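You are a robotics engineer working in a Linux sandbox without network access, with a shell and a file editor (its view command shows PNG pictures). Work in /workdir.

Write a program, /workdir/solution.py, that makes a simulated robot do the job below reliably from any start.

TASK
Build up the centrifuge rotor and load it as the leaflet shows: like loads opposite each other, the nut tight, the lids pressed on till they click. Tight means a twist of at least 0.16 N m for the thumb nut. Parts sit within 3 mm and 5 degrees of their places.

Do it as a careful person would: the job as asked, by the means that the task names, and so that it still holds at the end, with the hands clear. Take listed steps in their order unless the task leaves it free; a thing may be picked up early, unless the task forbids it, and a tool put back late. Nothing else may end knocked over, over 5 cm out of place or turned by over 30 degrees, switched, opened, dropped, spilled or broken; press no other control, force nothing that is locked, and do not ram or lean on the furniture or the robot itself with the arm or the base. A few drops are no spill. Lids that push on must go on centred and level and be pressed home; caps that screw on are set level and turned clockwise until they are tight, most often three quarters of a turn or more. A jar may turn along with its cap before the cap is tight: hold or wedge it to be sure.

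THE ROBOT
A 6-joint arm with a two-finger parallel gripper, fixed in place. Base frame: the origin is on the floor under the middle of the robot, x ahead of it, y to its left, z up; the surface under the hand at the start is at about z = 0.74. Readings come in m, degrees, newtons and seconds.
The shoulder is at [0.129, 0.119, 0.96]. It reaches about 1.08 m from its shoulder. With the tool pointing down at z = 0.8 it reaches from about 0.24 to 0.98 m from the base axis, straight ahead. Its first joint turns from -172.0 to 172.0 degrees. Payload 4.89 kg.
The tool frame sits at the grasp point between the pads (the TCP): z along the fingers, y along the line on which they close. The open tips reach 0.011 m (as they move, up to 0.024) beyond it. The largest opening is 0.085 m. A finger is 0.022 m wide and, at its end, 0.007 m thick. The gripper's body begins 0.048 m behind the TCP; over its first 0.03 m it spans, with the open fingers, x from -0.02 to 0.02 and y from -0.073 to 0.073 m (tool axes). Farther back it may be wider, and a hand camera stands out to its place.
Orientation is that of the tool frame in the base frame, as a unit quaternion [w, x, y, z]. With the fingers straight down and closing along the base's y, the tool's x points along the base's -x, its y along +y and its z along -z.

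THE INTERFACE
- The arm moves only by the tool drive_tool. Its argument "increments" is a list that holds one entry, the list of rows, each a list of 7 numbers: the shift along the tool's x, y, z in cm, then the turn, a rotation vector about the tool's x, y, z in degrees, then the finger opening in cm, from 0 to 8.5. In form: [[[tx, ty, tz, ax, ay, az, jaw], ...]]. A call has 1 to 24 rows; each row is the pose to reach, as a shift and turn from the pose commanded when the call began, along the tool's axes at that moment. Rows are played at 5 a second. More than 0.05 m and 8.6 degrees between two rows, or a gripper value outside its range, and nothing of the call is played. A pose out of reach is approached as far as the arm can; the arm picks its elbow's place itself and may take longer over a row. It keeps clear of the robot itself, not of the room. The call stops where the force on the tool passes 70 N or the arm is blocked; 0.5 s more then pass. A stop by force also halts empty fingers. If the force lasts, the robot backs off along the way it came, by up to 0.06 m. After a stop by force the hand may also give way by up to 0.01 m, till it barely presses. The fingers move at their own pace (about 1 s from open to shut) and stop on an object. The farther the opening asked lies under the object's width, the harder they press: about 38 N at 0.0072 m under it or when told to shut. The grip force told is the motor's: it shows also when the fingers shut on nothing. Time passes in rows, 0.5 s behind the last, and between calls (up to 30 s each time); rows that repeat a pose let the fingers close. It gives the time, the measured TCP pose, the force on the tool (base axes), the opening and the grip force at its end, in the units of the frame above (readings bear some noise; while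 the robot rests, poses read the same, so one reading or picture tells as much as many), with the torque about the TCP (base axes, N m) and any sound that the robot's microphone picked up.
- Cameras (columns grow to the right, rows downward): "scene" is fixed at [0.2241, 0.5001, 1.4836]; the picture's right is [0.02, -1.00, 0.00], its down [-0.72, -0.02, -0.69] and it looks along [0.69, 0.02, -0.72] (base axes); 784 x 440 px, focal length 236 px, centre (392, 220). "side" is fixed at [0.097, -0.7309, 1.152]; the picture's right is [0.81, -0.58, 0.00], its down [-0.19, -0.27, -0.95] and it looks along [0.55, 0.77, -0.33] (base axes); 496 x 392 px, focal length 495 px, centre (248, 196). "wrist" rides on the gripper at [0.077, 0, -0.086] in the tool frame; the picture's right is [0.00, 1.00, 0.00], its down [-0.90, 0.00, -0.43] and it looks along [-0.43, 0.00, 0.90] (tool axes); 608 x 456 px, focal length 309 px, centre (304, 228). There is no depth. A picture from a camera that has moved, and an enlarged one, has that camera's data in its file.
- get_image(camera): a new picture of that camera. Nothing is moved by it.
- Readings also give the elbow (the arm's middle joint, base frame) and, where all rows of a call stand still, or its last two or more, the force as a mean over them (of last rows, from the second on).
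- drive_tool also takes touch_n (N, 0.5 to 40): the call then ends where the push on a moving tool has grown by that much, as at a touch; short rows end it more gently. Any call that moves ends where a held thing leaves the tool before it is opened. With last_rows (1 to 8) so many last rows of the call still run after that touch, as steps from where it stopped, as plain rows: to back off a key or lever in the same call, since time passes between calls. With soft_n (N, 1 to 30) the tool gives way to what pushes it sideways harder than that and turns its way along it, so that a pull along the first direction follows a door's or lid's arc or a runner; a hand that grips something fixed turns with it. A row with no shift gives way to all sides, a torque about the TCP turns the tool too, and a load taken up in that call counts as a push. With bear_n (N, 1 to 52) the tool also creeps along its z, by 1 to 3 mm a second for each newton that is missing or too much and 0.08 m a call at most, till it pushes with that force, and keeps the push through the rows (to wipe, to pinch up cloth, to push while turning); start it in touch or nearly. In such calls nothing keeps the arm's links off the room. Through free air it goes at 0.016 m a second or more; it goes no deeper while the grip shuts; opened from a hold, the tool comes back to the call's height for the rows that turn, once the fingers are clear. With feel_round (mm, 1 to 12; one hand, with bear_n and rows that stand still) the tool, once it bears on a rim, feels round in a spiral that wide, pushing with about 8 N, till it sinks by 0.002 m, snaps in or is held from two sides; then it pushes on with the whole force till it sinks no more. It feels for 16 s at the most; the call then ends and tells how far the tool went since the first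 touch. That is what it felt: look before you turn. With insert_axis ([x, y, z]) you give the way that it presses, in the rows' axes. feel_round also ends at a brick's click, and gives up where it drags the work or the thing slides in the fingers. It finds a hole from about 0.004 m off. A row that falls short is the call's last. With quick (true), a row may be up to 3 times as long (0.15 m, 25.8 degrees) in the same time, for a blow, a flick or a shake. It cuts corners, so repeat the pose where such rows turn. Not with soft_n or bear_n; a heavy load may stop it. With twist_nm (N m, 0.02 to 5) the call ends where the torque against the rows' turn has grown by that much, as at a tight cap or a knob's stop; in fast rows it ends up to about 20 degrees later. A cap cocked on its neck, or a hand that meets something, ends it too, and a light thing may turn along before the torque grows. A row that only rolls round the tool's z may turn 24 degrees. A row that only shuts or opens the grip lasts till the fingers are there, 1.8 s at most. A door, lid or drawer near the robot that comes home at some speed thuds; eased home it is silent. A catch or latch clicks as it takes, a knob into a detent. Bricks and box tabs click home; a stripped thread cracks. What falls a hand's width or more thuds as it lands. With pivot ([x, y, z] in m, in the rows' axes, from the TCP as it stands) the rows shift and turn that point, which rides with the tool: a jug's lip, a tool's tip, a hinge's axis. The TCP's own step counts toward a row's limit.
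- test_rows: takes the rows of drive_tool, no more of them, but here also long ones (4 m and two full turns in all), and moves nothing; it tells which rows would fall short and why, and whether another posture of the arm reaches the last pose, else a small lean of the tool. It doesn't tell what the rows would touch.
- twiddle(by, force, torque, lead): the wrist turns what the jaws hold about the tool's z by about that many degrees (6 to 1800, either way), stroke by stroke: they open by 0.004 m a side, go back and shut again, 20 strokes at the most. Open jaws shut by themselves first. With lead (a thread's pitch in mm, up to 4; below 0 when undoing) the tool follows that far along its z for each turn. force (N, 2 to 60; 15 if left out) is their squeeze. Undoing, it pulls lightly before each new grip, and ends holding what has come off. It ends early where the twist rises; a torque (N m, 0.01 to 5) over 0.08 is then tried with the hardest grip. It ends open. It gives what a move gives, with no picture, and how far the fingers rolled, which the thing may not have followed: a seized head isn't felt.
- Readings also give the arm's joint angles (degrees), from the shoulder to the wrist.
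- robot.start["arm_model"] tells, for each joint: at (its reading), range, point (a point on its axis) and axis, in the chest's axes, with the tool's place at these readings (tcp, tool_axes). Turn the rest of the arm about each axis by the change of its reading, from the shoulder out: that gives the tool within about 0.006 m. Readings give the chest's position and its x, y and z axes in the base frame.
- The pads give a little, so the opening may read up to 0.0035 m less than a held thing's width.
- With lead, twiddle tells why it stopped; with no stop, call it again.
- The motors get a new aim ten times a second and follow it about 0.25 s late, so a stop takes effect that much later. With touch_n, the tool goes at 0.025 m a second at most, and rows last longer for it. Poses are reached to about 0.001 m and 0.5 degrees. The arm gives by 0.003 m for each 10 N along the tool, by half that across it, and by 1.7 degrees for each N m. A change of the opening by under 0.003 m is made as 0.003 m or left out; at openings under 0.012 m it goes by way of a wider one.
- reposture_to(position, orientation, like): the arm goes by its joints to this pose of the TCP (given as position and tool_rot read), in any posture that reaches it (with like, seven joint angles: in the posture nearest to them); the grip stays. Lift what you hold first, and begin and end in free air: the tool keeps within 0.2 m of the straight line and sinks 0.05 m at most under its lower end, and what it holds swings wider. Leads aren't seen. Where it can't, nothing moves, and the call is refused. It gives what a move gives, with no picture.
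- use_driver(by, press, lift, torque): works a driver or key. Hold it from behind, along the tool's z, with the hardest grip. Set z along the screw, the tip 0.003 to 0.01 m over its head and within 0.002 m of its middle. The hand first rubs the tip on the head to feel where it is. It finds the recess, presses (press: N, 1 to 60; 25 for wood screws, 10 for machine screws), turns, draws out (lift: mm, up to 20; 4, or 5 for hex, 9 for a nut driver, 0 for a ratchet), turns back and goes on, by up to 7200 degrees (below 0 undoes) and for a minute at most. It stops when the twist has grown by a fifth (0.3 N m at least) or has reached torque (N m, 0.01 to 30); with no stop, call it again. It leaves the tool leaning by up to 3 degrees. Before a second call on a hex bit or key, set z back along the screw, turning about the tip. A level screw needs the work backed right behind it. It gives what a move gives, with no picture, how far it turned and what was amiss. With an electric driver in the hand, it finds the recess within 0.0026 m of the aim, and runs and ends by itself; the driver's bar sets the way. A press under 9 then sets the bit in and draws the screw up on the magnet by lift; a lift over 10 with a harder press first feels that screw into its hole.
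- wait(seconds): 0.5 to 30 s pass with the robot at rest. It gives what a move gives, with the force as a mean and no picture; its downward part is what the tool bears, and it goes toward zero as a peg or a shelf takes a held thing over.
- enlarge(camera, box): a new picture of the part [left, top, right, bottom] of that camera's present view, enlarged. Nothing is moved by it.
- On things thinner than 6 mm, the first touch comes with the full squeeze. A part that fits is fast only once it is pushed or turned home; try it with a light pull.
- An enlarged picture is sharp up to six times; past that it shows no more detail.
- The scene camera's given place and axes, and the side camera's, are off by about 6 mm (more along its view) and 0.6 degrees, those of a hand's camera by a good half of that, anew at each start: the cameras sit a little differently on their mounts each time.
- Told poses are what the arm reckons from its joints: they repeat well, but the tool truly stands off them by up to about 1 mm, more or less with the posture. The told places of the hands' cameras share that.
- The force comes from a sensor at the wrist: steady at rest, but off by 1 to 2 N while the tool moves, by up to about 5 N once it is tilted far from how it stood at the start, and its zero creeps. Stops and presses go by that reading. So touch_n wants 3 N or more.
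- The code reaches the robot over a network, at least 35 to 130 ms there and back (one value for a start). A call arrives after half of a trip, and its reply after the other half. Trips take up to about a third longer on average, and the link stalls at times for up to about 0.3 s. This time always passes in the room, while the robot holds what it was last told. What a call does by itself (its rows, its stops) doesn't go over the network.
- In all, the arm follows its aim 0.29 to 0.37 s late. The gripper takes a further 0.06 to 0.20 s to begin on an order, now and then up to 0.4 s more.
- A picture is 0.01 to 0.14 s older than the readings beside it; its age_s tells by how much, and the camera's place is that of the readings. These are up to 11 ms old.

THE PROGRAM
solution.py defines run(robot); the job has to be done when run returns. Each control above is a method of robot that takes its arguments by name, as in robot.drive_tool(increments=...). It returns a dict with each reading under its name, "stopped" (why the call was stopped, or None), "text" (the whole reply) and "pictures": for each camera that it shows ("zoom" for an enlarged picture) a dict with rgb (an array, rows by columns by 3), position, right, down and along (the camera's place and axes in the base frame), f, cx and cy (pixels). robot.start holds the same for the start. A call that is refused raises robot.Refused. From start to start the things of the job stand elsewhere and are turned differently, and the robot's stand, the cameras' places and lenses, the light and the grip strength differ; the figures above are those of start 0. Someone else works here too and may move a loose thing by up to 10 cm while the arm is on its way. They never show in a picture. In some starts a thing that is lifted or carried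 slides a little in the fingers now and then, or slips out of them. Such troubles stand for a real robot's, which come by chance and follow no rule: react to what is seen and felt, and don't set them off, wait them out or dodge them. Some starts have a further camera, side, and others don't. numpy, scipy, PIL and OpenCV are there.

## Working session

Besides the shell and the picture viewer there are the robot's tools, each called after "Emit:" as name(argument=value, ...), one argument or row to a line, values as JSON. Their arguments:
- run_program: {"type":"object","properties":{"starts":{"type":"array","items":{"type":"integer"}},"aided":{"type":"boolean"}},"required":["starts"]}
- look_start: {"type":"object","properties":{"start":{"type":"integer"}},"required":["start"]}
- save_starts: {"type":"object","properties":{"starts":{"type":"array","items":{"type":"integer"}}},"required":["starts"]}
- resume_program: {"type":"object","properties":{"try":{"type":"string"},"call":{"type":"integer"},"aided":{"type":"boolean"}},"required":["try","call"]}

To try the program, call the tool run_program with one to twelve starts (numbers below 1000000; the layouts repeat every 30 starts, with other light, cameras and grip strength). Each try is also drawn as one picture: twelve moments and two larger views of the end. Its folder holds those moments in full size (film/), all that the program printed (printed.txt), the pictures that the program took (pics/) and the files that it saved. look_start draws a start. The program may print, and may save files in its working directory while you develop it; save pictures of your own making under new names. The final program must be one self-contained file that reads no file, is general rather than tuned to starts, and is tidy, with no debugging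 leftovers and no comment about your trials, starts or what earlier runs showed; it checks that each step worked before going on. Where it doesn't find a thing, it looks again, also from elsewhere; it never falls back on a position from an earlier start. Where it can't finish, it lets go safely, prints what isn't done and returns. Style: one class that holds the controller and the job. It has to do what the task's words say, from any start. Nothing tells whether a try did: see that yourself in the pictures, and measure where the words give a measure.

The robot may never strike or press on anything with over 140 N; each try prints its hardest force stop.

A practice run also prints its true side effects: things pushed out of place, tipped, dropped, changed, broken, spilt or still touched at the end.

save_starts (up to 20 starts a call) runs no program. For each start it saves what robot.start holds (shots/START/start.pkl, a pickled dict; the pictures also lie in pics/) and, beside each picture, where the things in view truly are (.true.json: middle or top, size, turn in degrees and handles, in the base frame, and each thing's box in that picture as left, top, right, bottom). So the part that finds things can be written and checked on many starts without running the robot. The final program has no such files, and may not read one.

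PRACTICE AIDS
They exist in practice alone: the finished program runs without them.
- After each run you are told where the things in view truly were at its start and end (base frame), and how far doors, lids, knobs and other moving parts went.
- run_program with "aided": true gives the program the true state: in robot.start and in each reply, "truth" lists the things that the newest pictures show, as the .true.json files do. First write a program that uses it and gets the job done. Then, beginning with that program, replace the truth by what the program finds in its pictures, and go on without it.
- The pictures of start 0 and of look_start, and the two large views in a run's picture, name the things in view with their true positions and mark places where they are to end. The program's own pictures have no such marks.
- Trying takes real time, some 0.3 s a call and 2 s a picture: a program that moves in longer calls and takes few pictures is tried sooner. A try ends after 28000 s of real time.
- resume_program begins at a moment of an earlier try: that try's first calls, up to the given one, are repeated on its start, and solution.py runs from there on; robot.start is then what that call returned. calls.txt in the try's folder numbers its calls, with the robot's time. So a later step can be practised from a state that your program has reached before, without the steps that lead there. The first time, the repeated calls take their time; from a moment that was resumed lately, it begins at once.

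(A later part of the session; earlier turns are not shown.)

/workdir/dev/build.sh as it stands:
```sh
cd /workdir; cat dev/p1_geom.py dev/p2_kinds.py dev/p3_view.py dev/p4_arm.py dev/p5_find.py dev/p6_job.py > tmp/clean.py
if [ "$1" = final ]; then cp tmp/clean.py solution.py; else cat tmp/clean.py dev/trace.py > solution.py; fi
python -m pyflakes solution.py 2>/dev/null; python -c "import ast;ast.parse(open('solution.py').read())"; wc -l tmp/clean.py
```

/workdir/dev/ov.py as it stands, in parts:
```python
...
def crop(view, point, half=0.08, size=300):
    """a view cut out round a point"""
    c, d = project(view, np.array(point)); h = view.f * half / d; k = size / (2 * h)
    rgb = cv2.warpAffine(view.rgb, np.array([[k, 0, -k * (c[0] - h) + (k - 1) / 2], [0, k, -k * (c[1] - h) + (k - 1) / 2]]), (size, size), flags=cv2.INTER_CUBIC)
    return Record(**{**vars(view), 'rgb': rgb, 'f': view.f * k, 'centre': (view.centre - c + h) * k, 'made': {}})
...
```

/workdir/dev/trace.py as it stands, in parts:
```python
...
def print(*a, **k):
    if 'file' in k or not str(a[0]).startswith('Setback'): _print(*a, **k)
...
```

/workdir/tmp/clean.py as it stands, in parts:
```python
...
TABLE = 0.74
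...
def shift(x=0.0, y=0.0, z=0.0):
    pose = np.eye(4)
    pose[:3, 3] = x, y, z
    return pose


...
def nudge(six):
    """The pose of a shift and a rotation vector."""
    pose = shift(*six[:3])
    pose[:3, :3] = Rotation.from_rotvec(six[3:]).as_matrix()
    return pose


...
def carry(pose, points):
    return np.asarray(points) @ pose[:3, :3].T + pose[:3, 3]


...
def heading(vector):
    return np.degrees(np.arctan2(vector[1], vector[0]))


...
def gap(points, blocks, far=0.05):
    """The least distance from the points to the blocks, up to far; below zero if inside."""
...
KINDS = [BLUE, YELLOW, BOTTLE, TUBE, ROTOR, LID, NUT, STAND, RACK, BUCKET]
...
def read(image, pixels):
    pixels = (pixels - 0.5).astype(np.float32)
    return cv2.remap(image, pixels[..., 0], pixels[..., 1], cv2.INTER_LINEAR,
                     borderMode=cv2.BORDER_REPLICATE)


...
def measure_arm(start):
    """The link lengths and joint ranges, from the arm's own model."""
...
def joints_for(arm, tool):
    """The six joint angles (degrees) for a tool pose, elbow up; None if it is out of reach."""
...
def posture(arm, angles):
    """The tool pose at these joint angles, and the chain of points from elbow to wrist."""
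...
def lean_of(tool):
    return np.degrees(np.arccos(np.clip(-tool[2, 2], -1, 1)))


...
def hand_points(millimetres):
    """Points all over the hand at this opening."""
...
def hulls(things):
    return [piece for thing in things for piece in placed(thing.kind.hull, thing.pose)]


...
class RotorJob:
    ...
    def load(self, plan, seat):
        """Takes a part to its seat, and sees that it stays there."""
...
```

```bash
cd /workdir; sed -n 421,1000p dev/p6_job.py
```

```text
        kind, pose, hiders = thing.kind, thing.pose, self.hiders(thing)
        views = [view for view in views if len(showing(view, kind, pose, view.hand + hiders))
                 > max(18, 0.1 * kind.edges[:, 12].sum())]
        if not views:
            return np.nan
        starts = [(0, pose)] + [(0.03, end_for_end(kind, pose))] * (prior is AS_LYING and kind.period == 180)
        starts += [(0.08, shift(*aside * turn('z', a)[:3, 0]) @ pose)
                   for aside in (0.003, 0.008)[:1 if prior is AS_FITTED else 2] for a in range(0, 360, 60)]
        score, pose = best_fit(kind, starts, views, hiders, prior)
        if score > self.bar():
            thing.pose = pose
        return score

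    def bar(self):
        """The support from which on a fit is believed; less is asked each time that it has led nowhere."""
        return max(0.28, 0.4 - 0.03 * len(self.refuted))

    def measure_grip(self):
        """Finds how the held part sits in the fingers, where it may have slid."""
        part = self.held
        view = self.close_up(part)
        frame = view.tool @ shift(z=tip_reach(self.width) - 0.008)
        falls = [unit(-tool[2, :3] * [1, 0, 1]) for tool in (view.tool, part.origin.tool)]
        prior = AS_HELD + sum(np.outer(*[np.r_[2 * MM * fall, 0, 0, 0]] * 2) for fall in falls)
        moves = [(0, np.eye(4))]
        moves += [(0.02, shift(*slide * MM * fall)) for slide in (4, 8, 12) for fall in falls]
        moves += [(0.1, shift(x * MM, 0, z * MM) @ turn('y', swing)) for x, z, swing
                  in itertools.product(range(-12, 13, 4), (-4, 0, 4, 8), (0, -5, 5, -10, 10))]
        taken = inverse(frame) @ view.tool @ inverse(part.hold.tool)
        starts = [(handicap, frame @ move @ taken) for handicap, move in moves]
        score, pose = best_fit(part.kind, starts, [view], self.hiders(part), prior, frame)
        if score > 0.3:
            part.pose, part.grip = pose, inverse(view.tool) @ pose

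    # ------------------------------------------------------------ planning

    def strain(self, tool, outline, part=None):
        """What speaks against a tool pose: lean, joints near their ends, little room. Infinite if it can't be."""
        room = self.headroom(tool, outline)
        if room is None or room < 0.006:
            return np.inf
        angles, points, others = joints_for(self.arm, tool), carry(tool, outline), self.others(part)
        loose = gap(points, hulls(thing for thing in others if thing.kind.grips and not thing.seated), 0.012)
        firm = gap(points, hulls(thing for thing in others if not thing.kind.grips or thing.seated), 0.005)
        firm, slack = min(firm, points[:, 2].min() - TABLE - MM), self.slack(angles)
        if slack < 8 or not 20 < angles[4] < 143 or loose < 0.002 or firm < 0.3 * MM:
            return np.inf
        return (lean_of(tool) / 15 + 3 * abs(tool[2, 1]) + max(0, 25 - slack) / 8 + (angles[5] / 200) ** 2
                + max(0, 0.035 - room) / 0.006 + (0.012 - loose) / 0.003 + (1 - firm / 0.005) ** 2
                + 5 * sum(rows_between(tool, other, 0.02) < 2.5 for other in self.blocked))

    def stance(self, part, poses, hold, openings, lean):
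        """The best of the poses for the part to be taken up or left in, with this hold."""
        best = Record(cost=np.inf)
        closed = hand_points(hold.width)
        loaded = np.vstack([closed, skin(part.kind, inverse(hold.tool))])
        for pose, (rank, opening) in itertools.product(poses, enumerate(openings)):
            tool = pose @ hold.tool
            if lean_of(tool) > lean or lean_of(tool) / 15 + 3 * abs(tool[2, 1]) + rank >= best.cost:
                continue
            opened, away = hand_points(opening), tool @ shift(z=-0.055)
            cost = 0
            for stop, outline in [(tool, np.vstack([closed, opened])), (self.raised(tool, loaded), loaded),
                                  (self.raised(away, opened), opened), (away, opened),
                                  (tool @ shift(z=-0.025), opened), (shift(z=0.04) @ tool, closed)]:
                cost = max(cost, rank + self.strain(stop, outline, part))
                if cost >= best.cost:
                    break
            else:
                best = Record(cost=cost, pose=pose, tool=tool, opening=opening * MM, high=self.raised(tool, loaded))
        return best

    def plan(self, parts, goals, lean, openings):
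        """The best hold in which one of the parts can be taken up and left in one of the goal poses."""
        def workable(plan):
            return self.playable([plan.take.high, plan.take.tool, plan.take.high, plan.leave.high, plan.leave.tool])

        kind, options = parts[0].kind, []
        spins = [turn('z', a) for a in range(0, 360, kind.period or 30)]
        for part, hold in itertools.product(parts, holds_for(kind.name)):
            poses = [part.pose @ spin for spin in spins]
            leans = [min(lean_of(pose @ hold.tool) for pose in side) for side in (poses, goals[:48])]
            cost = hold.cost + 1.5 * sum(hold is other for other in self.spurned)
            if leans[0] < 65 and leans[1] < lean:
                options.append((cost + sum(leans) / 15, cost, part, hold, poses))
        plans, ends = [], {}
        for bound, cost, part, hold, poses in sorted(options, key=lambda option: option[0]):
            while plans and plans[0].cost < bound + 0.6:
                best = plans.pop(0)
                if workable(best):
                    return best
            if id(hold) not in ends:
                ends[id(hold)] = self.stance(part, goals, hold, [hold.width + extra for extra in openings], lean)
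            if ends[id(hold)].cost < np.inf:
                take = self.stance(part, poses, hold, hold.openings, 65)
                if take.cost < np.inf:
                    plans.append(Record(cost=cost + take.cost + ends[id(hold)].cost,
                                        part=part, hold=hold, take=take, leave=ends[id(hold)]))
                    plans.sort(key=lambda entry: entry.cost)
        return next(filter(workable, plans), None)

    def free_spots(self, part):
        """A few places on the table with room all round, the handiest first."""
        spots, blocks = [], hulls(self.others(part))
        for x, y in itertools.product(np.arange(0.1, 1.0, 0.03), np.arange(-0.8, 0.8, 0.03)):
            radius = np.hypot(x - self.arm.foot[0], y)
            if 0.35 < radius < 0.75 and cv2.pointPolygonTest(self.ground, (x, y), True) > 0.02:
                column = np.array([[x, y, TABLE + z] for z in (0.01, 0.06, 0.15)])
                room = min(gap(column, blocks, 0.2), self.free_room(column) - 0.04) - part.kind.radius
                if room > 0.025:
                    spots.append((np.hypot(*column[0, :2] - part.pose[:2, 3]) + abs(radius - 0.55)
                                  + 5 * max(0, 0.08 - room), x, y))
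        chosen = []
        for _, x, y in sorted(spots):
            if len(chosen) < 3 and all(np.hypot(x - u, y - v) > 0.1 for u, v in chosen):
                chosen.append((x, y))
        return chosen

    def handy(self, part, pose):
        """Whether the part, lying on its side in this pose, is easy to take at a slant that lets it be stood up."""
        return any(self.stance(part, [pose], hold, hold.openings[:1], 47).cost < 5
                   for hold in holds_for(part.kind.name) if 40 < lean_of(hold.tool) < 50)

    def plan_relay(self, parts):
        """A plan to set one of the parts down where it is easier to take: upright, or else on its side."""
        parts = sorted(parts, key=lambda part: np.linalg.norm(part.pose[:2, 3] - self.tool[:2, 3]))
        for way, part in itertools.product(('upright', 'handy', 'anyhow'), parts):
            goals = [shift(x, y, TABLE) @ turn('z', yaw) @ part.kind.rests[way != 'upright']
                     for (x, y), yaw in itertools.product(self.free_spots(part), range(0, 360, 30))]
            if way != 'upright':
                goals = [goal @ turn('z', spin) for goal in goals if way == 'anyhow' or self.handy(part, goal)
                         for spin in (0, 180)]
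            plan = goals and (way != 'upright' or part.kind is not TUBE) and self.plan([part], goals, 62, (14, 8))
            if plan:
                return plan
        return None

    # ------------------------------------------------------------ handling

    def take(self, plan):
        """Looks at the part from close by, grips it and lifts it."""
        part, hold = plan.part, plan.hold
        part.pose, self.jaw = plan.take.pose, plan.take.opening
        self.travel(self.raised(plan.take.tool @ shift(z=-0.055), hand_points(round(self.jaw / MM))))
        view = self.picture()
        for thing in self.others():
            if not thing.seated and np.linalg.norm(thing.pose[:3, 3] - part.pose[:3, 3]) < 0.14:
                if self.confirm(thing, [view], ON_TABLE) < 0.22 and not self.doubts(thing.kind, thing.pose):
                    self.refuted.append(thing)
                    self.lose(thing, 'is not where it was')
        away = self.reach_for(plan) @ shift(z=-0.055)
        self.drive(line(self.aim, away, 0.025) + [away])
        if self.confirm(part, [self.close_up(part)], AS_LYING) < self.bar():
            self.refuted.append(part)
            self.lose(part, 'is not where it was')
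        goal = self.reach_for(plan)
        self.close_in(goal @ shift(z=-0.045), 5)
        met = self.close_in(goal, 5) and rows_between(self.tool, goal, 1) > 0.003
        if not met:
            self.set_jaw((hold.width - 10) * MM)
        if met or abs(self.width - hold.width * MM) > 3 * MM:
            self.spurned.append(hold)
            self.back_off(plan.take.opening)
            self.lose(part, 'did not come between the fingers')
        part.hold, part.grip, part.width, self.held = hold, inverse(hold.tool), self.width, part
        part.origin = Record(pose=part.pose, tool=goal, opening=plan.take.opening)
        self.drive(line(self.aim, shift(z=0.04) @ self.aim, 0.015))

    def reach_for(self, plan):
        """The tool pose that takes the part as it is now known to lie, if the plan still holds."""
        tool = plan.part.pose @ plan.hold.tool
        change = rows_between(tool, plan.take.tool, 0.01)
        if change > 2 or change > 0.3 and self.strain(tool, hand_points(round(self.jaw / MM)), plan.part) == np.inf:
            raise RuntimeError('the %s lies otherwise than thought' % plan.part.kind.name)
        return tool

    def let_go(self, opening):
        self.held = None
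        self.back_off(opening)

    def set_down(self, stance):
        """Leaves the held part in a pose on the table or on what it was taken from."""
        part, goal = self.held, stance.pose
        self.travel(self.raised(goal @ inverse(part.grip), self.outline()))
        self.measure_grip()
        tool = goal @ inverse(part.grip)
        self.drive(line(self.aim, shift(z=0.05) @ tool, 0.03))
        self.close_in(shift(z=0.006) @ tool, 5)
        self.close_in(shift(z=-0.005) @ tool, 4, 0.0015)
        self.let_go(stance.opening)
        part.pose = shift(*part.pose[:2, 3] - goal[:2, 3]) @ goal
        if self.confirm(part, [self.close_up(part)], AS_LYING) < self.bar():
            self.lose(part, 'did not stay where it was left')

    def insert(self, plan, seat, offset):
        """Lowers the held part to the seat, and tells whether it got there; if not, lifts it clear again."""
        part, base = self.held, self.base_of(seat)

        def goal(height):
            return shift(*offset + height * UP) @ self.place_of(seat) @ plan.spin @ inverse(part.grip)

        high = self.raised(goal(seat.entry + 0.02), self.outline())
        aside = shift(*-0.04 * unit(high[:3, 0] * [1, 1, 0])) @ high
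        self.travel(aside if self.strain(aside, self.outline()) < plan.leave.cost + 3 else high)
        if self.confirm(base, [self.close_up(base)], AS_FITTED) < self.bar() and not self.doubts(base.kind, base.pose):
            self.refuted.append(base)
            self.mishap = base.pose[:3, 3]
            raise RuntimeError('the %s is not where it was' % base.kind.name)
        self.measure_grip()
        self.drive(line(self.aim, self.raised(goal(seat.entry + 0.02), self.outline())))
        self.close_in(goal(seat.entry + 0.008), 6, 0.005)
        self.drive([self.aim])
        self.measure_grip()
        self.sounds = ''
        self.close_in(goal(seat.entry + 0.003), 6)
        self.close_in(goal(0.004), 8)
        self.close_in(goal(-0.007 if part.kind is NUT else -0.004), 6, 0.0015)
        left = self.tool[2, 3] - goal(0)[2, 3]
        if left < 0.003 if part.kind is not LID else left < 0.004 and self.press_home():
            return True
        self.drive(line(self.aim, shift(z=seat.entry + 0.014 - left) @ self.aim, 0.015))
        return False

    def press_home(self):
        """Presses on the held lid until it clicks."""
        for force in (26, 36):
            if 'snap' not in self.sounds and 'click' not in self.sounds:
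                self.close_in(shift(z=-0.02) @ self.tool, force, 0.0015)
        return 'snap' in self.sounds or 'click' in self.sounds

    def load(self, plan, seat):
        """Takes a part to its seat, and sees that it stays there."""
        part, plan.spin = plan.part, inverse(self.place_of(seat)) @ plan.leave.pose
        self.take(plan)
        offsets = [np.zeros(3)] * 2 + [1.2 * MM * turn('z', a)[:3, 0] for a in (0, 120, 240)]
        if not any(self.insert(plan, seat, offset) for offset in offsets):
            self.spurned.append(plan.hold)
            raise RuntimeError('the %s does not go in' % part.kind.name)
        if part.kind is NUT and part.pose[2, 3] < self.place_of(seat)[2, 3] - 0.0045:
            self.set_down(part.origin)
            part.pose = end_for_end(NUT, part.pose)
            raise RuntimeError('the nut slides over the thread, so it is upside down')
        self.let_go(plan.leave.opening)
        part.pose = self.place_of(seat) @ plan.spin
        if self.confirm(part, [self.close_up(part)], AS_FITTED) < 0.28 or not self.occupy(seat, part):
            self.lose(part, 'is not in its seat')

    def fetch(self, seat):
        """Fills the seat, or else moves a part so that the seat can be filled next."""
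        parts = self.loose(seat.kind)
        goals = [self.place_of(seat) @ turn('z', a) for a in range(0, 360, seat.kind.period or 30)]
        strays = [part for part in parts if part.stray]
        hemming = [thing for thing in self.things if thing.kind.grips and not thing.seated and thing.kind is not
                   seat.kind and any(clearance(part.kind, part.pose, [thing]) < 0.045 for part in parts)]
        for group in filter(None, (strays, parts, hemming)):
            plan = group is not hemming and self.plan(group, goals, seat.lean, (8, 4))
            if plan:
                return self.load(plan, seat)
            plan = self.plan_relay(group)
            if plan:
                self.setbacks += 1
                self.take(plan)
                return self.set_down(plan.leave)
        self.setbacks += 1
        self.shove(parts[self.setbacks % len(parts)])

    def shoves(self, part):
        """Ways to slide a part into the open with the shut fingers: pushed from behind, or else drawn by its top."""
        points, others, outline = skin(part.kind, part.pose), self.others(part), hand_points(4)
        middle, axis = middle_of(part.kind, part.pose), part.pose[:3, 2 if abs(part.pose[2, 2]) < 0.7 else 0]
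        top = points[np.argsort(np.linalg.norm(points - middle, axis=1))[:len(points) // 2], 2].max()
        least = min(clearance(part.kind, part.pose, others), 0) - 2 * MM
        for angle, length in itertools.product(heading(axis) + np.arange(0, 360, 30), (0.04, 0.08, 0.12)):
            way = length * turn('z', angle)[:3, 0]
            rooms = [min(clearance(part.kind, shift(*t * way) @ part.pose, others), self.free_room(points + t * way))
                     for t in np.linspace(0.1, 1, 7)]
            if min(rooms) < least:
                continue
            inside = cv2.pointPolygonTest(self.ground, (middle + way)[:2].tolist(), True)
            rolling = 0 if part.kind.period else abs(np.cross(way, axis)[2])
            gain = (3 * min(rooms[-1], 0.06) + min(self.free_room(points + way), 0.08) + min(inside, 0.03)
                    - rolling - 0.1 * (way @ self.shoved < 0))
            rear = middle + unit(way) * (((points - middle) @ unit(way)).min() - 0.018)
            contacts = [(True, *rear[:2], points[:, 2].min() + rise) for rise in (0.004, 0.0125)]
            for (pushed, *tip), yaw, lean in itertools.product(contacts + [(False, *middle[:2], top)],
                                                               range(4), (0, 25)):
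                tool = hand_at(*tip, angle + 90 * yaw, lean) @ shift(z=-tip_reach(0.004))
                stops = [shift(*t * way) @ tool for t in (0.3, 0.6, 1)] + [self.raised(tool, outline)]
                cost = max(self.strain(tool, outline, None if pushed else part),
                           *[self.strain(stop, outline, part) for stop in stops])
                if cost < np.inf:
                    yield Record(cost=cost - gain * (100 if pushed else 40), tool=tool, way=way, pushed=pushed)

    def shove(self, part):
        """Slides a part that can't be gripped to where there is more room."""
        best = min(self.shoves(part), key=lambda option: option.cost, default=None)
        if best:
            self.jaw = 0.004
            self.travel(self.raised(best.tool, hand_points(4)))
            self.close_in(shift(z=0.01) @ best.tool, 5)
            self.close_in(shift(z=0 if best.pushed else -0.012) @ best.tool, 4, 0.0015)
            self.drive(line(self.aim, shift(*best.way) @ self.aim, 0.006),
                       **{'touch_n': 10} if best.pushed else {'bear_n': 6})
            part.pose, self.shoved = shift(*best.way) @ part.pose, best.way
        else:
            self.refuted.append(part)
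            self.setbacks += 2
        self.lose(part, 'could not be gripped where it lay')

    def tighten(self, seat):
        """Runs the nut down its stud until it is tight on the rotor."""
        nut, hub = seat.part, seat.on.part.pose[:3, 3] + ROTOR.height * UP
        tool = hand_at(*hub[:2], nut.pose[2, 3] + 0.005 + tip_reach(0.03), heading(hub - self.arm.foot))
        self.jaw = 0.042
        self.travel(self.raised(tool, self.outline()))
        self.drive(line(self.aim, shift(z=0.02) @ tool))
        self.close_in(tool, 5)
        for _ in range(4):
            reply = self.note(self.robot.twiddle(by=1800, force=15, torque=0.3, lead=1.5))
            self.aim, self.jaw = self.tool, self.width
            tight = 'rose to the torque' in str(reply['stopped'])
            if reply['stopped'] or self.tool[2, 3] - tip_reach(0.03) < hub[2] + 0.002:
                break
        self.back_off(0.042)
        starts = [(0, shift(*hub + height * MM * UP)) for height in (0, 3, 6, 9)]
        prior = spread(0.5, 0.5, 3, 0.5, 0.5, 1)
        score, nut.pose = best_fit(NUT, starts, [self.close_up(nut)], self.hiders(nut), prior)
        if score < 0.3 and not tight:
            seat.part = None
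            self.lose(nut, 'is not on its stud')
        if not tight or nut.pose[2, 3] > hub[2] + 0.003:
            self.setbacks += 3
            raise RuntimeError('the nut is not tight')
        seat.done = True

    # ------------------------------------------------------------ the whole job

    def advance(self, seat):
        """Takes the next step toward filling the seat."""
        if self.held:
            self.set_down(self.held.origin)
        elif self.ground is None:
            self.survey()
            if any(map(self.missing, KINDS)):
                self.survey()
        elif self.mishap is not None:
            self.searched = self.mishap
            self.search(self.mishap)
        elif seat.part:
            self.tighten(seat)
        elif self.loose(seat.kind) and self.base_of(seat) and (not self.missing(seat.kind) or self.setbacks > 6):
            self.fetch(seat)
        else:
            self.setbacks += 3
            middle = self.ground.mean((0, 1)) if self.searched is None else self.searched[:2]
            self.search(middle + 0.14 * turn('z', 30 * self.setbacks)[:2, 0])

    def withdraw(self):
        """Leaves what is still held on whatever lies below, and takes the hand out of the way."""
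            if self.held:
                self.set_down(self.held.origin)
            if self.held:
                self.close_in(shift(z=TABLE - self.tool[2, 3]) @ self.tool, 5)
                self.let_go(self.width + 0.012)
            self.drive(self.rise(0.06))

    def fill(self, seat):
        """Works at a seat until it is done or there have been too many setbacks; tells which."""
        self.spurned, self.blocked, self.refuted, self.shoved, self.setbacks = [], [], [], np.zeros(3), 0
        for _ in range(50):
            if seat.done or self.setbacks > 18:
                break
            try:
                self.advance(seat)
            except Exception as trouble:
                print('Setback: %s.' % trouble)
                self.setbacks += 1
        return seat.done

    def work(self):
        for seat in self.seats:
            if not self.fill(seat):
                break
        self.withdraw()
        undone = collections.Counter(seat.kind.name for seat in self.seats if not seat.done)
        print('Not fitted: %s.' % ', '.join('%d x %s' % (count, name) for name, count in undone.items())
              if undone else 'The rotor is built up and loaded.')


def run(robot):
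    RotorJob(robot).work()
```

```bash
cd /workdir; cat tmp/pl.py | head -20; cat > tmp/bump.py <<'E'
import sys,pickle,numpy as np
exec(open('/workdir/tmp/clean.py').read())
rec=pickle.load(open('/workdir/runs/031_start116/rec.pkl','rb'))
arm=measure_arm(rec['start'])
class U(pickle.Unpickler):
    def persistent_load(s,n): return next(k for k in KINDS if k.name==n)
st=U(open('/workdir/runs/031_start116/snap/a91.pkl','rb')).load()[0]
b=min(st['things'],key=lambda t:np.hypot(*(t.pose[:2,3]-[.55,.479])))
print(b.kind.name,b.pose.round(3))
def T(r):
    w,x,y,z=r['tool_rot'];t=shift(*r['position']);t[:3,:3]=Rotation.from_quat([x,y,z,w]).as_matrix();return t
prev=None
for i,(n,kw,r) in enumerate(rec['replies']):
    if isinstance(r,dict) and 'tool_rot' in r:
        t=T(r)
        if 90<=i+1<=140 and n=='drive_tool':
            best=(9,9,9)
            for row in kw['increments'][0]:
                p=prev@nudge(np.r_[np.array(row[:3])/100,np.radians(row[3:6])])
                pts=carry(p,hand_points(round(r['grip_width']*1e3)))
                ch=posture(arm,joints_for(arm,p))[1]
                links=np.vstack([np.linspace(a,c,9) for a,c in zip(ch,ch[1:])])
                best=np.minimum(best,(gap(pts,hulls([b]),.2),gap(links,hulls([b]),.3),links[:,2].min()-TABLE))
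            print(i+1,(t[:3,3]*1e3).round(),'lean %.0f'%lean_of(t),'head %.0f'%heading(t[:,2]),(best*1e3).round(),r['force'],r['stopped'] and r['stopped'][:30],r.get('heard',''))
        prev=t
E
python3 tmp/bump.py
```

```text
"""re-plans from snapshots, to compare with the log"""
import sys,re; sys.path.insert(0,'dev')
from ov import *
print(len(hand_points(51)))
name=sys.argv[1]; r=Run(name); L=open(r.dir+'/log.txt').read().split('advance ========')[1:]
tags=sorted([f.split('/')[-1][:-4] for f in glob.glob(r.dir+'/snap/a*.pkl')],key=lambda t:int(t[1:]))
if len(sys.argv)>2: tags=sys.argv[2:]
class Done(BaseException): pass
for tag in tags:
    job=r.job(tag); seat=next(s for s in job.seats if not s.done)
    if job.ground is None or job.mishap is not None or seat.part or job.held: continue
    t0=time.process_time()
    def take(p): 
        old=re.findall(r' %s +plan -> (cost.*?\))'%(int(tag[1:])+1),open(r.dir+'/log.txt').read())
        new='cost %.1f (hold %.1f w%d take %.1f o%d lean %d leave %.1f o%d lean %d)' % (p.cost, p.hold.cost, p.hold.width, p.take.cost, p.take.opening * 1e3, lean_of(p.take.tool), p.leave.cost, p.leave.opening * 1e3, lean_of(p.leave.tool))
        print(tag,seat.kind.name,'%.1fs'%(time.process_time()-t0),new,'' if old and old[0]==new else 'WAS %s'%old[:1]); raise Done
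    job.take=take; job.shove=lambda p:print(tag,'drag')
    try: job.fetch(seat)
    except Done: pass
bucket [[ 0.97  -0.245  0.     0.549]
 [ 0.245  0.97   0.     0.48 ]
 [-0.    -0.     1.     0.74 ]
 [ 0.     0.     0.     1.   ]]
90 [456. 301. 884.] lean 0 head -155 [120. 300. 345.] [0.9, -0.2, -0.2] None 
93 [626. 369. 910.] lean 30 head -2 [113. 300. 334.] [-0.2, -1.9, 0.7] None 
95 [626. 367. 817.] lean 30 head 0 [ 45. 232. 240.] [0.6, -1.8, 1.8] None 
97 [633. 366. 808.] lean 30 head 0 [ 42. 223. 232.] [0.0, -1.4, 1.6] None 
98 [655. 367. 769.] lean 30 head 0 [ 42. 186. 192.] [-0.1, -1.2, 1.3] None 
99 [655. 367. 769.] lean 30 head 0 [ 44. 186. 192.] [-0.1, -1.3, 1.7] None 
100 [655. 367. 809.] lean 30 head 0 [ 48. 196. 206.] [0.5, -1.6, -0.2] None 
101 [606. 410. 989.] lean 50 head 123 [ 77. 247. 267.] [1.6, 2.1, -1.2] None 
102 [619. 413. 912.] lean 60 head 120 [ 99. 300. 294.] [2.2, 2.4, -0.8] None 
104 [620. 412. 817.] lean 60 head 120 [ 42. 300. 198.] [2.9, 1.8, -1.5] None 
105 [621. 411. 774.] lean 60 head 120 [ 41. 288. 154.] [2.0, 2.4, -0.2] None 
106 [621. 411. 766.] lean 60 head 120 [ 42. 283. 143.] [2.7, 2.3, 1.0] stopped in row 8: the force on 
107 [621. 411. 766.] lean 60 head 120 [ 46. 285. 147.] [2.2, 2.3, 0.1] None 
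108 [644. 370. 793.] lean 60 head 120 [ 57. 298. 154.] [2.0, 2.4, -1.0] None 
111 [600. 408. 920.] lean 23 head 143 [ 95. 300. 211.] [1.1, 1.2, 0.1] None 
112 [608. 433. 907.] lean 0 head 105 [ 86. 300. 408.] [0.7, -0.9, 0.8] None 
114 [608. 434. 826.] lean 0 head 105 [ 35. 265. 328.] [0.5, -0.3, 1.0] None 
116 [608. 434. 817.] lean 0 head 105 [ 35. 256. 318.] [0.7, 0.2, 0.8] None 
117 [610. 434. 771.] lean 0 head 150 [ 26. 211. 273.] [0.6, -0.2, 1.2] None 
118 [610. 434. 771.] lean 0 head 150 [ 26. 211. 273.] [0.5, -0.4, 1.1] None 
119 [609. 434. 811.] lean 0 head 150 [ 28. 224. 286.] [0.3, -1.0, -1.6] None 
120 [611. 284. 916.] lean 0 head 30 [ 36. 285. 348.] [0.0, -0.2, -0.3] None 
122 [611. 283. 821.] lean 0 head 75 [134. 300. 323.] [1.0, -0.6, 0.0] None 
123 [612. 284. 777.] lean 0 head 75 [126. 282. 279.] [0.3, -0.2, -0.2] None 
124 [612. 284. 771.] lean 0 head -60 [126. 274. 268.] [0.6, -0.6, 1.0] stopped in row 7: the force on 
125 [612. 284. 771.] lean 0 head -60 [125. 277. 273.] [0.6, -0.5, 0.8] None 
126 [612. 284. 826.] lean 0 head -60 [125. 287. 287.] [1.1, -0.9, 0.1] None 
129 [638. 328. 908.] lean 45 head -120 [134. 300. 339.] [1.9, -0.9, -0.2] None 
131 [638. 328. 805.] lean 45 head -120 [ 67. 220. 236.] [1.9, -0.8, -0.6] None 
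133 [634. 323. 799.] lean 45 head -120 [ 67. 213. 229.] [2.3, -0.8, -0.7] None 
134 [619. 295. 766.] lean 45 head -120 [ 67. 180. 198.] [1.7, -0.4, 0.3] None 
135 [619. 295. 766.] lean 45 head -120 [ 74. 180. 198.] [1.6, -0.6, 0.1] None 
136 [619. 295. 806.] lean 45 head -120 [ 78. 190. 211.] [1.7, -0.7, -2.5] None 
137 [511. 299. 942.] lean 41 head -40 [110. 240. 272.] [0.5, -2.3, -0.9] None 
138 [481. 285. 911.] lean 45 head -33 [152. 300. 310.] [1.0, -2.5, 0.6] None 
```

```bash
cd /workdir; python3 - <<'E'
from PIL import Image
W=Image.new('RGB',(608*3,456*2))
for i,f in enumerate(['111_wrist','133_wrist','152_wrist','186_wrist']):
    W.paste(Image.open('runs/031_start116/pics/%s.png'%f),(608*(i%3),456*(i//3)))
for i,f in enumerate(['06_181s','07_238s']):
    im=Image.open('runs/031_start116/film/%s.png'%f)
    W.paste(im.crop((70,130,230,250)).resize((608,456),Image.LANCZOS),(608*(i+1),456))
W.save('tmp/m.png')
E
```

```text
(no output)
```

View /workdir/tmp/m.png

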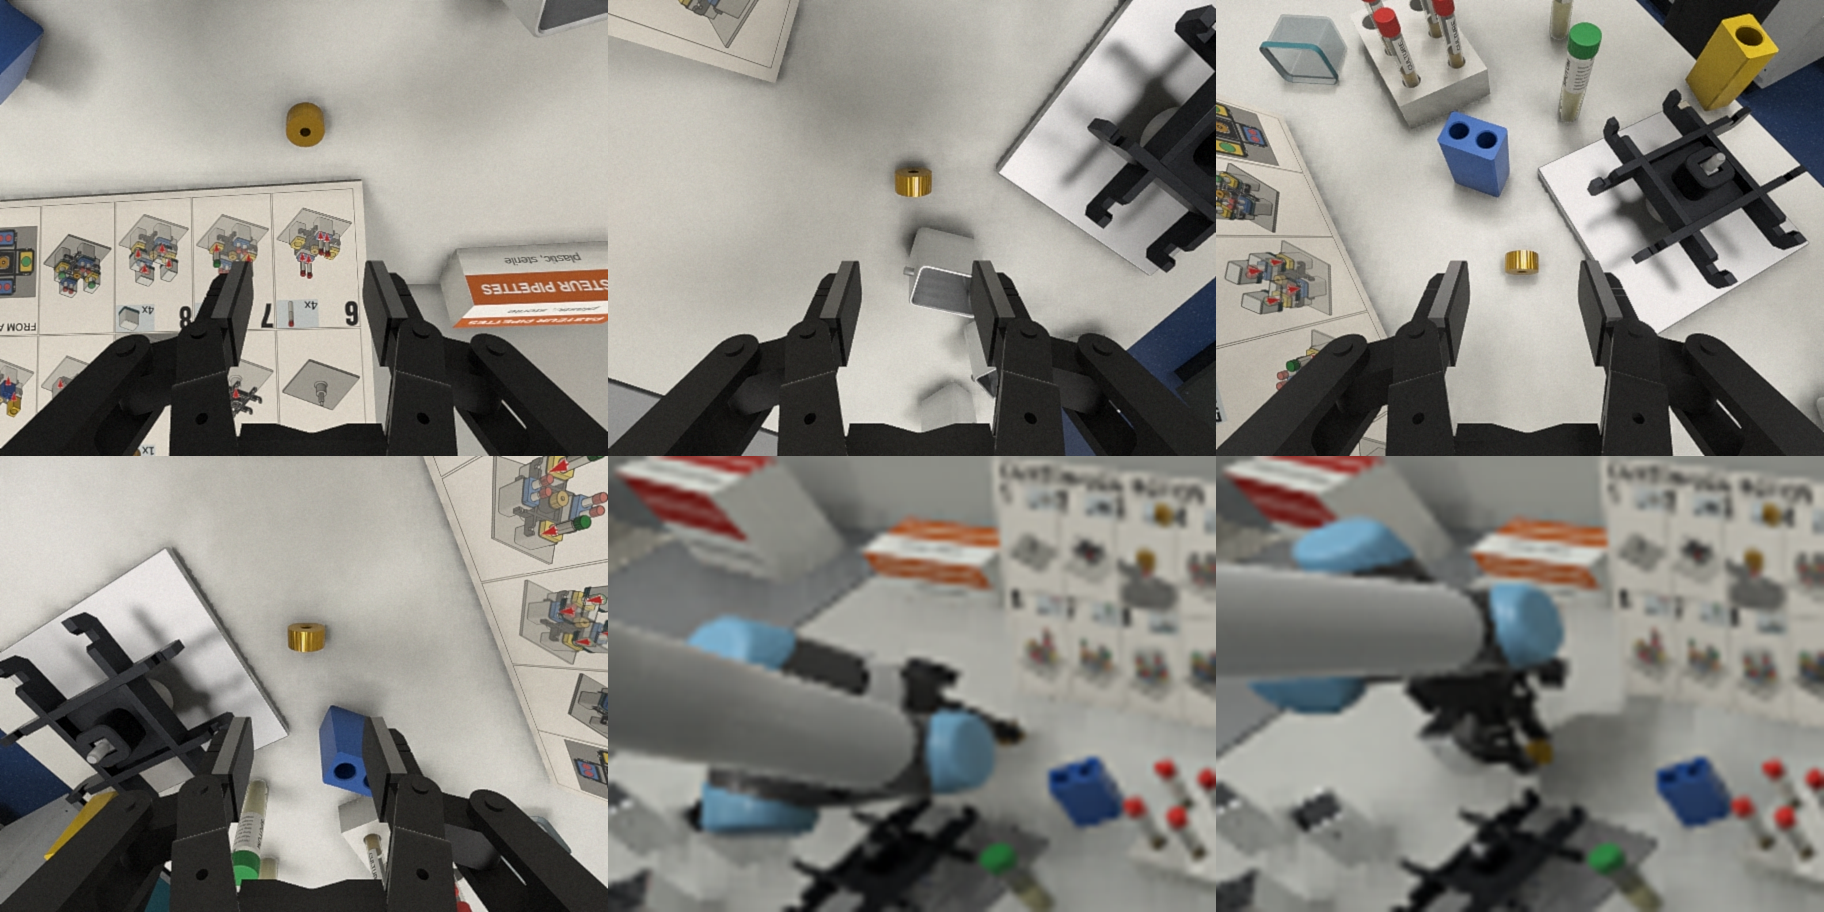

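```bash
cd /workdir; echo '{"limit":3600}' > tmp/cfg.json; sh dev/build.sh; cp tmp/clean.py old/clean_032.py; pgrep -af python | head
```

```text
1649 tmp/clean.py
```

Emit:
run_program(
  starts=[121,122,123,124,125,126,127],
)

```text
start 121: the program ran to its end; ended at 1093 s after 601 calls; force stops 0; side effects: none; picture: runs/032_start121/film.png
truly, at the start (base frame, m): rotor stand middle [0.647, 0.212, 0.787], turned -89.0 degrees; centrifuge rotor middle [0.711, 0.615, 0.758], turned 161.0 degrees; rotor bucket middle [0.487, 0.288, 0.773], turned 117.0 degrees; tube adapter middle [0.53, -0.327, 0.776], turned -95.0 degrees; culture tube middle [0.664, 0.01, 0.795], turned -90.0 degrees; culture tube middle [0.664, -0.04, 0.795], turned -90.0 degrees; rotor bucket middle [0.432, 0.502, 0.773], turned -129.0 degrees; tube adapter middle [0.47, -0.082, 0.776], turned 13.0 degrees; culture tube middle [0.716, 0.01, 0.795], turned -90.0 degrees; culture tube middle [0.716, -0.04, 0.795], turned -90.0 degrees; rotor bucket middle [0.647, 0.405, 0.773], turned -122.0 degrees; tube adapter middle [0.46, 0.18, 0.776], turned -138.0 degrees; specimen bottle middle [0.807, 0.055, 0.79], turned -134.0 degrees; rotor bucket middle [0.517, 0.576, 0.773], turned 108.0 degrees; tube adapter middle [0.839, -0.236, 0.776], turned 142.0 degrees; specimen bottle middle [0.879, -0.063, 0.79], turned -106.0 degrees
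truly, at the end (base frame, m): rotor stand middle [0.647, 0.212, 0.787], turned -89.0 degrees; centrifuge rotor middle [0.647, 0.212, 0.804], turned 90.0 degrees; rotor bucket middle [0.648, 0.146, 0.785], turned -180.0 degrees; tube adapter middle [0.713, 0.212, 0.792], turned 90.0 degrees; culture tube middle [0.715, 0.2, 0.812], turned -32.0 degrees; culture tube middle [0.715, 0.225, 0.812], turned 21.0 degrees; rotor bucket middle [0.58, 0.211, 0.785], turned -90.0 degrees; tube adapter middle [0.581, 0.211, 0.792], turned 90.0 degrees; culture tube middle [0.583, 0.223, 0.812], turned 6.0 degrees; culture tube middle [0.583, 0.198, 0.812], turned -53.0 degrees; rotor bucket middle [0.713, 0.212, 0.785], turned -90.0 degrees; tube adapter middle [0.648, 0.146, 0.792], turned -180.0 degrees; specimen bottle middle [0.648, 0.146, 0.812], turned -129.0 degrees; rotor bucket middle [0.647, 0.278, 0.785], turned 0.0 degrees; tube adapter middle [0.648, 0.278, 0.792], turned 180.0 degrees; specimen bottle middle [0.647, 0.277, 0.812], turned -126.0 degrees
The rotor is built up and loaded.

start 122: the program ran to its end; ended at 1055 s after 602 calls; force stops 0; side effects: none; picture: runs/032_start122/film.png
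truly, at the start (base frame, m): rotor stand middle [0.62, 0.235, 0.787], turned -90.0 degrees; centrifuge rotor middle [0.684, 0.541, 0.758], turned -160.0 degrees; rotor bucket middle [0.481, 0.453, 0.773], turned -168.0 degrees; tube adapter middle [0.829, -0.12, 0.776], turned -76.0 degrees; culture tube middle [0.664, 0.06, 0.795], turned -90.0 degrees; culture tube middle [0.664, 0.01, 0.795], turned -90.0 degrees; rotor bucket middle [0.456, 0.572, 0.773], turned 169.0 degrees; tube adapter middle [0.448, 0.077, 0.776], turned -169.0 degrees; culture tube middle [0.716, 0.06, 0.795], turned -90.0 degrees; culture tube middle [0.716, 0.01, 0.795], turned -90.0 degrees; rotor bucket middle [0.585, 0.387, 0.773], turned 157.0 degrees; tube adapter middle [0.579, 0.017, 0.776], turned 140.0 degrees; specimen bottle middle [0.534, 0.089, 0.79], turned -155.0 degrees; rotor bucket middle [0.54, 0.585, 0.773], turned -91.0 degrees; tube adapter middle [0.475, 0.193, 0.776], turned 157.0 degrees; specimen bottle middle [0.783, 0.253, 0.79], turned -176.0 degrees
truly, at the end (base frame, m): rotor stand middle [0.62, 0.235, 0.787], turned -90.0 degrees; centrifuge rotor middle [0.62, 0.235, 0.804], turned -179.0 degrees; rotor bucket middle [0.686, 0.237, 0.785], turned -89.0 degrees; tube adapter middle [0.687, 0.236, 0.792], turned 91.0 degrees; culture tube middle [0.555, 0.246, 0.812], turned 18.0 degrees; culture tube middle [0.555, 0.222, 0.812], turned -48.0 degrees; rotor bucket middle [0.553, 0.234, 0.785], turned -89.0 degrees; tube adapter middle [0.554, 0.234, 0.792], turned -89.0 degrees; culture tube middle [0.687, 0.224, 0.812], turned -123.0 degrees; culture tube middle [0.688, 0.249, 0.812], turned 7.0 degrees; rotor bucket middle [0.622, 0.168,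 0.785], turned -179.0 degrees; tube adapter middle [0.62, 0.301, 0.792], turned -179.0 degrees; specimen bottle middle [0.622, 0.17, 0.812], turned -158.0 degrees; rotor bucket middle [0.62, 0.301, 0.785], turned -179.0 degrees; tube adapter middle [0.622, 0.169, 0.792], turned -179.0 degrees; specimen bottle middle [0.62, 0.302, 0.812], turned -162.0 degrees
The rotor is built up and loaded.

start 123: the program ran to its end; ended at 1167 s after 663 calls; force stops 0; side effects: none; picture: runs/032_start123/film.png
truly, at the start (base frame, m): rotor stand middle [0.623, 0.17, 0.787], turned 5.0 degrees; centrifuge rotor middle [0.697, 0.51, 0.758], turned -161.0 degrees; rotor bucket middle [0.456, 0.565, 0.773], turned 82.0 degrees; tube adapter middle [0.493, -0.063, 0.776], turned 104.0 degrees; culture tube middle [0.705, -0.013, 0.795], turned -93.0 degrees; culture tube middle [0.703, -0.063, 0.795], turned -93.0 degrees; rotor bucket middle [0.461, 0.178, 0.773], turned 147.0 degrees; tube adapter middle [0.665, -0.198, 0.776], turned -5.0 degrees; culture tube middle [0.757, -0.016, 0.795], turned -93.0 degrees; culture tube middle [0.755, -0.066, 0.795], turned -93.0 degrees; rotor bucket middle [0.529, 0.332, 0.773], turned 50.0 degrees; tube adapter middle [0.776, 0.092, 0.776], turned 148.0 degrees; specimen bottle middle [0.825, -0.195, 0.79], turned 118.0 degrees; rotor bucket middle [0.504, 0.434, 0.773], turned -83.0 degrees; tube adapter middle [0.596, -0.235, 0.776], turned 82.0 degrees; specimen bottle middle [0.586, -0.025, 0.79], turned 99.0 degrees
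truly, at the end (base frame, m): rotor stand middle [0.623, 0.17, 0.787], turned 5.0 degrees; centrifuge rotor middle [0.623, 0.17, 0.804], turned -175.0 degrees; rotor bucket middle [0.557, 0.164, 0.785], turned -85.0 degrees; tube adapter middle [0.688, 0.176, 0.792], turned -85.0 degrees; culture tube middle [0.554, 0.178, 0.812], turned -44.0 degrees; culture tube middle [0.688, 0.164, 0.812], turned -170.0 degrees; rotor bucket middle [0.617, 0.236, 0.785], turned -175.0 degrees; tube adapter middle [0.556, 0.165, 0.792], turned -85.0 degrees; culture tube middle [0.685, 0.189, 0.812], turned -90.0 degrees; culture tube middle [0.556, 0.153, 0.812], turned -134.0 degrees; rotor bucket middle [0.689, 0.176, 0.785], turned -85.0 degrees; tube adapter middle [0.629, 0.104, 0.792], turned -175.0 degrees; specimen bottle middle [0.629, 0.105, 0.812], turned 130.0 degrees; rotor bucket middle [0.629, 0.104, 0.785], turned -175.0 degrees; tube adapter middle [0.617, 0.237, 0.792], turned -175.0 degrees; specimen bottle middle [0.617, 0.237, 0.812], turned 109.0 degrees
The rotor is built up and loaded.

start 124: the program ran to its end; ended at 1324 s after 694 calls; force stops 0; side effects: none; picture: runs/032_start124/film.png
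truly, at the start (base frame, m): rotor stand middle [0.532, 0.24, 0.787], turned 166.0 degrees; centrifuge rotor middle [0.613, 0.58, 0.758], turned -96.0 degrees; rotor bucket middle [0.394, 0.405, 0.773], turned 161.0 degrees; tube adapter middle [0.338, -0.134, 0.776], turned 129.0 degrees; culture tube middle [0.57, 0.067, 0.795], turned -94.0 degrees; culture tube middle [0.567, 0.017, 0.795], turned -94.0 degrees; rotor bucket middle [0.345, 0.548, 0.773], turned 57.0 degrees; tube adapter middle [0.297, -0.007, 0.776], turned -28.0 degrees; culture tube middle [0.622, 0.064, 0.795], turned -94.0 degrees; culture tube middle [0.619, 0.014, 0.795], turned -94.0 degrees; rotor bucket middle [0.291, 0.697, 0.773], turned -7.0 degrees; tube adapter middle [0.521, -0.123, 0.776], turned -48.0 degrees; specimen bottle middle [0.442, 0.041, 0.79], turned -62.0 degrees; rotor bucket middle [0.448, 0.663, 0.773], turned -172.0 degrees; tube adapter middle [0.426, -0.094, 0.776], turned 41.0 degrees; specimen bottle middle [0.299, 0.075, 0.79], turned -127.0 degrees
truly, at the end (base frame, m): rotor stand middle [0.532, 0.24, 0.787], turned 166.0 degrees; centrifuge rotor middle [0.532, 0.24, 0.804], turned -104.0 degrees; rotor bucket middle [0.515, 0.175, 0.785], turned 166.0 degrees; tube adapter middle [0.468, 0.257, 0.792], turned -104.0 degrees; culture tube middle [0.466, 0.245, 0.812], turned -107.0 degrees; culture tube middle [0.594, 0.21, 0.812], turned -80.0 degrees; rotor bucket middle [0.467, 0.257, 0.785], turned 76.0 degrees; tube adapter middle [0.596, 0.223, 0.792], turned 76.0 degrees; culture tube middle [0.472, 0.269, 0.812], turned -48.0 degrees; culture tube middle [0.6, 0.235, 0.812], turned -9.0 degrees; rotor bucket middle [0.549, 0.304,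 0.785], turned -14.0 degrees; tube adapter middle [0.515, 0.176, 0.792], turned -14.0 degrees; specimen bottle middle [0.515, 0.178, 0.812], turned -23.0 degrees; rotor bucket middle [0.595, 0.224, 0.785], turned -104.0 degrees; tube adapter middle [0.549, 0.305, 0.792], turned -14.0 degrees; specimen bottle middle [0.549, 0.305, 0.812], turned -132.0 degrees
The rotor is built up and loaded.

start 125: the program ran to its end; ended at 1315 s after 718 calls; force stops 0; side effects: none; picture: runs/032_start125/film.png
truly, at the start (base frame, m): rotor stand middle [0.644, 0.101, 0.787], turned -90.0 degrees; centrifuge rotor middle [0.782, 0.485, 0.758], turned -132.0 degrees; rotor bucket middle [0.479, 0.274, 0.773], turned 69.0 degrees; tube adapter middle [0.794, -0.078, 0.776], turned -118.0 degrees; culture tube middle [0.664, -0.04, 0.795], turned -90.0 degrees; culture tube middle [0.664, -0.09, 0.795], turned -90.0 degrees; rotor bucket middle [0.623, 0.473, 0.773], turned 85.0 degrees; tube adapter middle [0.558, -0.333, 0.776], turned 50.0 degrees; culture tube middle [0.716, -0.04, 0.795], turned -90.0 degrees; culture tube middle [0.716, -0.09, 0.795], turned -90.0 degrees; rotor bucket middle [0.501, 0.421, 0.773], turned -171.0 degrees; tube adapter middle [0.5, -0.104, 0.776], turned 86.0 degrees; specimen bottle middle [0.552, -0.071, 0.79], turned 7.0 degrees; rotor bucket middle [0.506, 0.552, 0.773], turned -33.0 degrees; tube adapter middle [0.521, -0.213, 0.776], turned 75.0 degrees; specimen bottle middle [0.799, 0.069, 0.79], turned -76.0 degrees
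truly, at the end (base frame, m): rotor stand middle [0.644, 0.101, 0.787], turned -90.0 degrees; centrifuge rotor middle [0.644, 0.101, 0.804], turned -180.0 degrees; rotor bucket middle [0.709, 0.101, 0.785], turned -90.0 degrees; tube adapter middle [0.71, 0.102, 0.792], turned -90.0 degrees; culture tube middle [0.576, 0.114, 0.812], turned -135.0 degrees; culture tube middle [0.711, 0.089, 0.812], turned -80.0 degrees; rotor bucket middle [0.645, 0.035, 0.785], turned -180.0 degrees; tube adapter middle [0.577, 0.102, 0.792], turned 90.0 degrees; culture tube middle [0.576, 0.089, 0.812], turned -46.0 degrees; culture tube middle [0.711, 0.114, 0.812], turned -156.0 degrees; rotor bucket middle [0.578, 0.101, 0.785], turned 90.0 degrees; tube adapter middle [0.644, 0.168, 0.792], turned -180.0 degrees; specimen bottle middle [0.643, 0.169, 0.812], turned 29.0 degrees; rotor bucket middle [0.644, 0.167, 0.785], turned 0.0 degrees; tube adapter middle [0.644, 0.035, 0.792], turned -180.0 degrees; specimen bottle middle [0.644, 0.036, 0.812], turned -75.0 degrees
The rotor is built up and loaded.

start 126: the program ran to its end; ended at 1264 s after 639 calls; force stops 0; side effects: none; picture: runs/032_start126/film.png
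truly, at the start (base frame, m): rotor stand middle [0.61, 0.3, 0.787], turned -94.0 degrees; centrifuge rotor middle [0.81, 0.636, 0.758], turned 67.0 degrees; rotor bucket middle [0.454, 0.49, 0.773], turned -89.0 degrees; tube adapter middle [0.654, -0.063, 0.776], turned -96.0 degrees; culture tube middle [0.658, 0.133, 0.795], turned -82.0 degrees; culture tube middle [0.665, 0.083, 0.795], turned -82.0 degrees; rotor bucket middle [0.514, 0.127, 0.773], turned 68.0 degrees; tube adapter middle [0.553, -0.109, 0.776], turned 105.0 degrees; culture tube middle [0.71, 0.14, 0.795], turned -82.0 degrees; culture tube middle [0.717, 0.091, 0.795], turned -82.0 degrees; rotor bucket middle [0.704, 0.476, 0.773], turned 94.0 degrees; tube adapter middle [0.785, 0.367, 0.776], turned -38.0 degrees; specimen bottle middle [0.774, 0.281, 0.79], turned -59.0 degrees; rotor bucket middle [0.558, 0.648, 0.773], turned 3.0 degrees; tube adapter middle [0.591, 0.074, 0.776], turned 93.0 degrees; specimen bottle middle [0.464, 0.246, 0.79], turned -20.0 degrees
truly, at the end (base frame, m): rotor stand middle [0.61, 0.3, 0.787], turned -94.0 degrees; centrifuge rotor middle [0.61, 0.3, 0.804], turned -3.0 degrees; rotor bucket middle [0.676, 0.296, 0.785], turned -93.0 degrees; tube adapter middle [0.675, 0.297, 0.792], turned 87.0 degrees; culture tube middle [0.674, 0.309, 0.812], turned -1.0 degrees; culture tube middle [0.542, 0.291, 0.812], turned -23.0 degrees; rotor bucket middle [0.607, 0.234, 0.785], turned -3.0 degrees; tube adapter middle [0.544, 0.304, 0.792], turned -93.0 degrees; culture tube middle [0.544, 0.316, 0.812], turned 45.0 degrees; culture tube middle [0.674, 0.284, 0.812], turned -65.0 degrees; rotor bucket middle [0.613, 0.366, 0.785], turned -3.0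 degrees; tube adapter middle [0.607, 0.235, 0.792], turned -3.0 degrees; specimen bottle middle [0.612, 0.367, 0.812], turned -50.0 degrees; rotor bucket middle [0.545, 0.304, 0.785], turned 87.0 degrees; tube adapter middle [0.612, 0.367, 0.792], turned 177.0 degrees; specimen bottle middle [0.608, 0.236, 0.812], turned -48.0 degrees
The rotor is built up and loaded.

start 127: the program ran to its end; ended at 1193 s after 631 calls; force stops 0; side effects: none; picture: runs/032_start127/film.png
truly, at the start (base frame, m): rotor stand middle [0.483, 0.119, 0.787], turned -179.0 degrees; centrifuge rotor middle [0.575, 0.514, 0.758], turned 71.0 degrees; rotor bucket middle [0.381, 0.357, 0.773], turned 174.0 degrees; tube adapter middle [0.396, 0.263, 0.776], turned -38.0 degrees; culture tube middle [0.555, -0.036, 0.795], turned -94.0 degrees; culture tube middle [0.551, -0.086, 0.795], turned -94.0 degrees; rotor bucket middle [0.602, 0.316, 0.773], turned 155.0 degrees; tube adapter middle [0.353, -0.04, 0.776], turned -22.0 degrees; culture tube middle [0.607, -0.039, 0.795], turned -94.0 degrees; culture tube middle [0.603, -0.089, 0.795], turned -94.0 degrees; rotor bucket middle [0.503, 0.325, 0.773], turned -116.0 degrees; tube adapter middle [0.461, -0.204, 0.776], turned -74.0 degrees; specimen bottle middle [0.71, 0.066, 0.79], turned 163.0 degrees; rotor bucket middle [0.378, 0.453, 0.773], turned -7.0 degrees; tube adapter middle [0.468, -0.023, 0.776], turned -115.0 degrees; specimen bottle middle [0.646, 0.097, 0.79], turned 91.0 degrees
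truly, at the end (base frame, m): rotor stand middle [0.483, 0.119, 0.787], turned -179.0 degrees; centrifuge rotor middle [0.483, 0.119, 0.804], turned 1.0 degrees; rotor bucket middle [0.482, 0.186, 0.785], turned -179.0 degrees; tube adapter middle [0.417, 0.117, 0.792], turned -89.0 degrees; culture tube middle [0.418, 0.13, 0.812], turned -47.0 degrees; culture tube middle [0.55, 0.132, 0.812], turned -67.0 degrees; rotor bucket middle [0.549, 0.12, 0.785], turned 91.0 degrees; tube adapter middle [0.549, 0.12, 0.792], turned -89.0 degrees; culture tube middle [0.55, 0.108, 0.812], turned -171.0 degrees; culture tube middle [0.419, 0.105, 0.812], turned -138.0 degrees; rotor bucket middle [0.416, 0.117, 0.785], turned 91.0 degrees; tube adapter middle [0.484, 0.053, 0.792], turned 1.0 degrees; specimen bottle middle [0.482, 0.184, 0.812], turned 172.0 degrees; rotor bucket middle [0.484, 0.053, 0.785], turned 1.0 degrees; tube adapter middle [0.482, 0.185, 0.792], turned -178.0 degrees; specimen bottle middle [0.485, 0.053, 0.812], turned 87.0 degrees
The rotor is built up and loaded.
```

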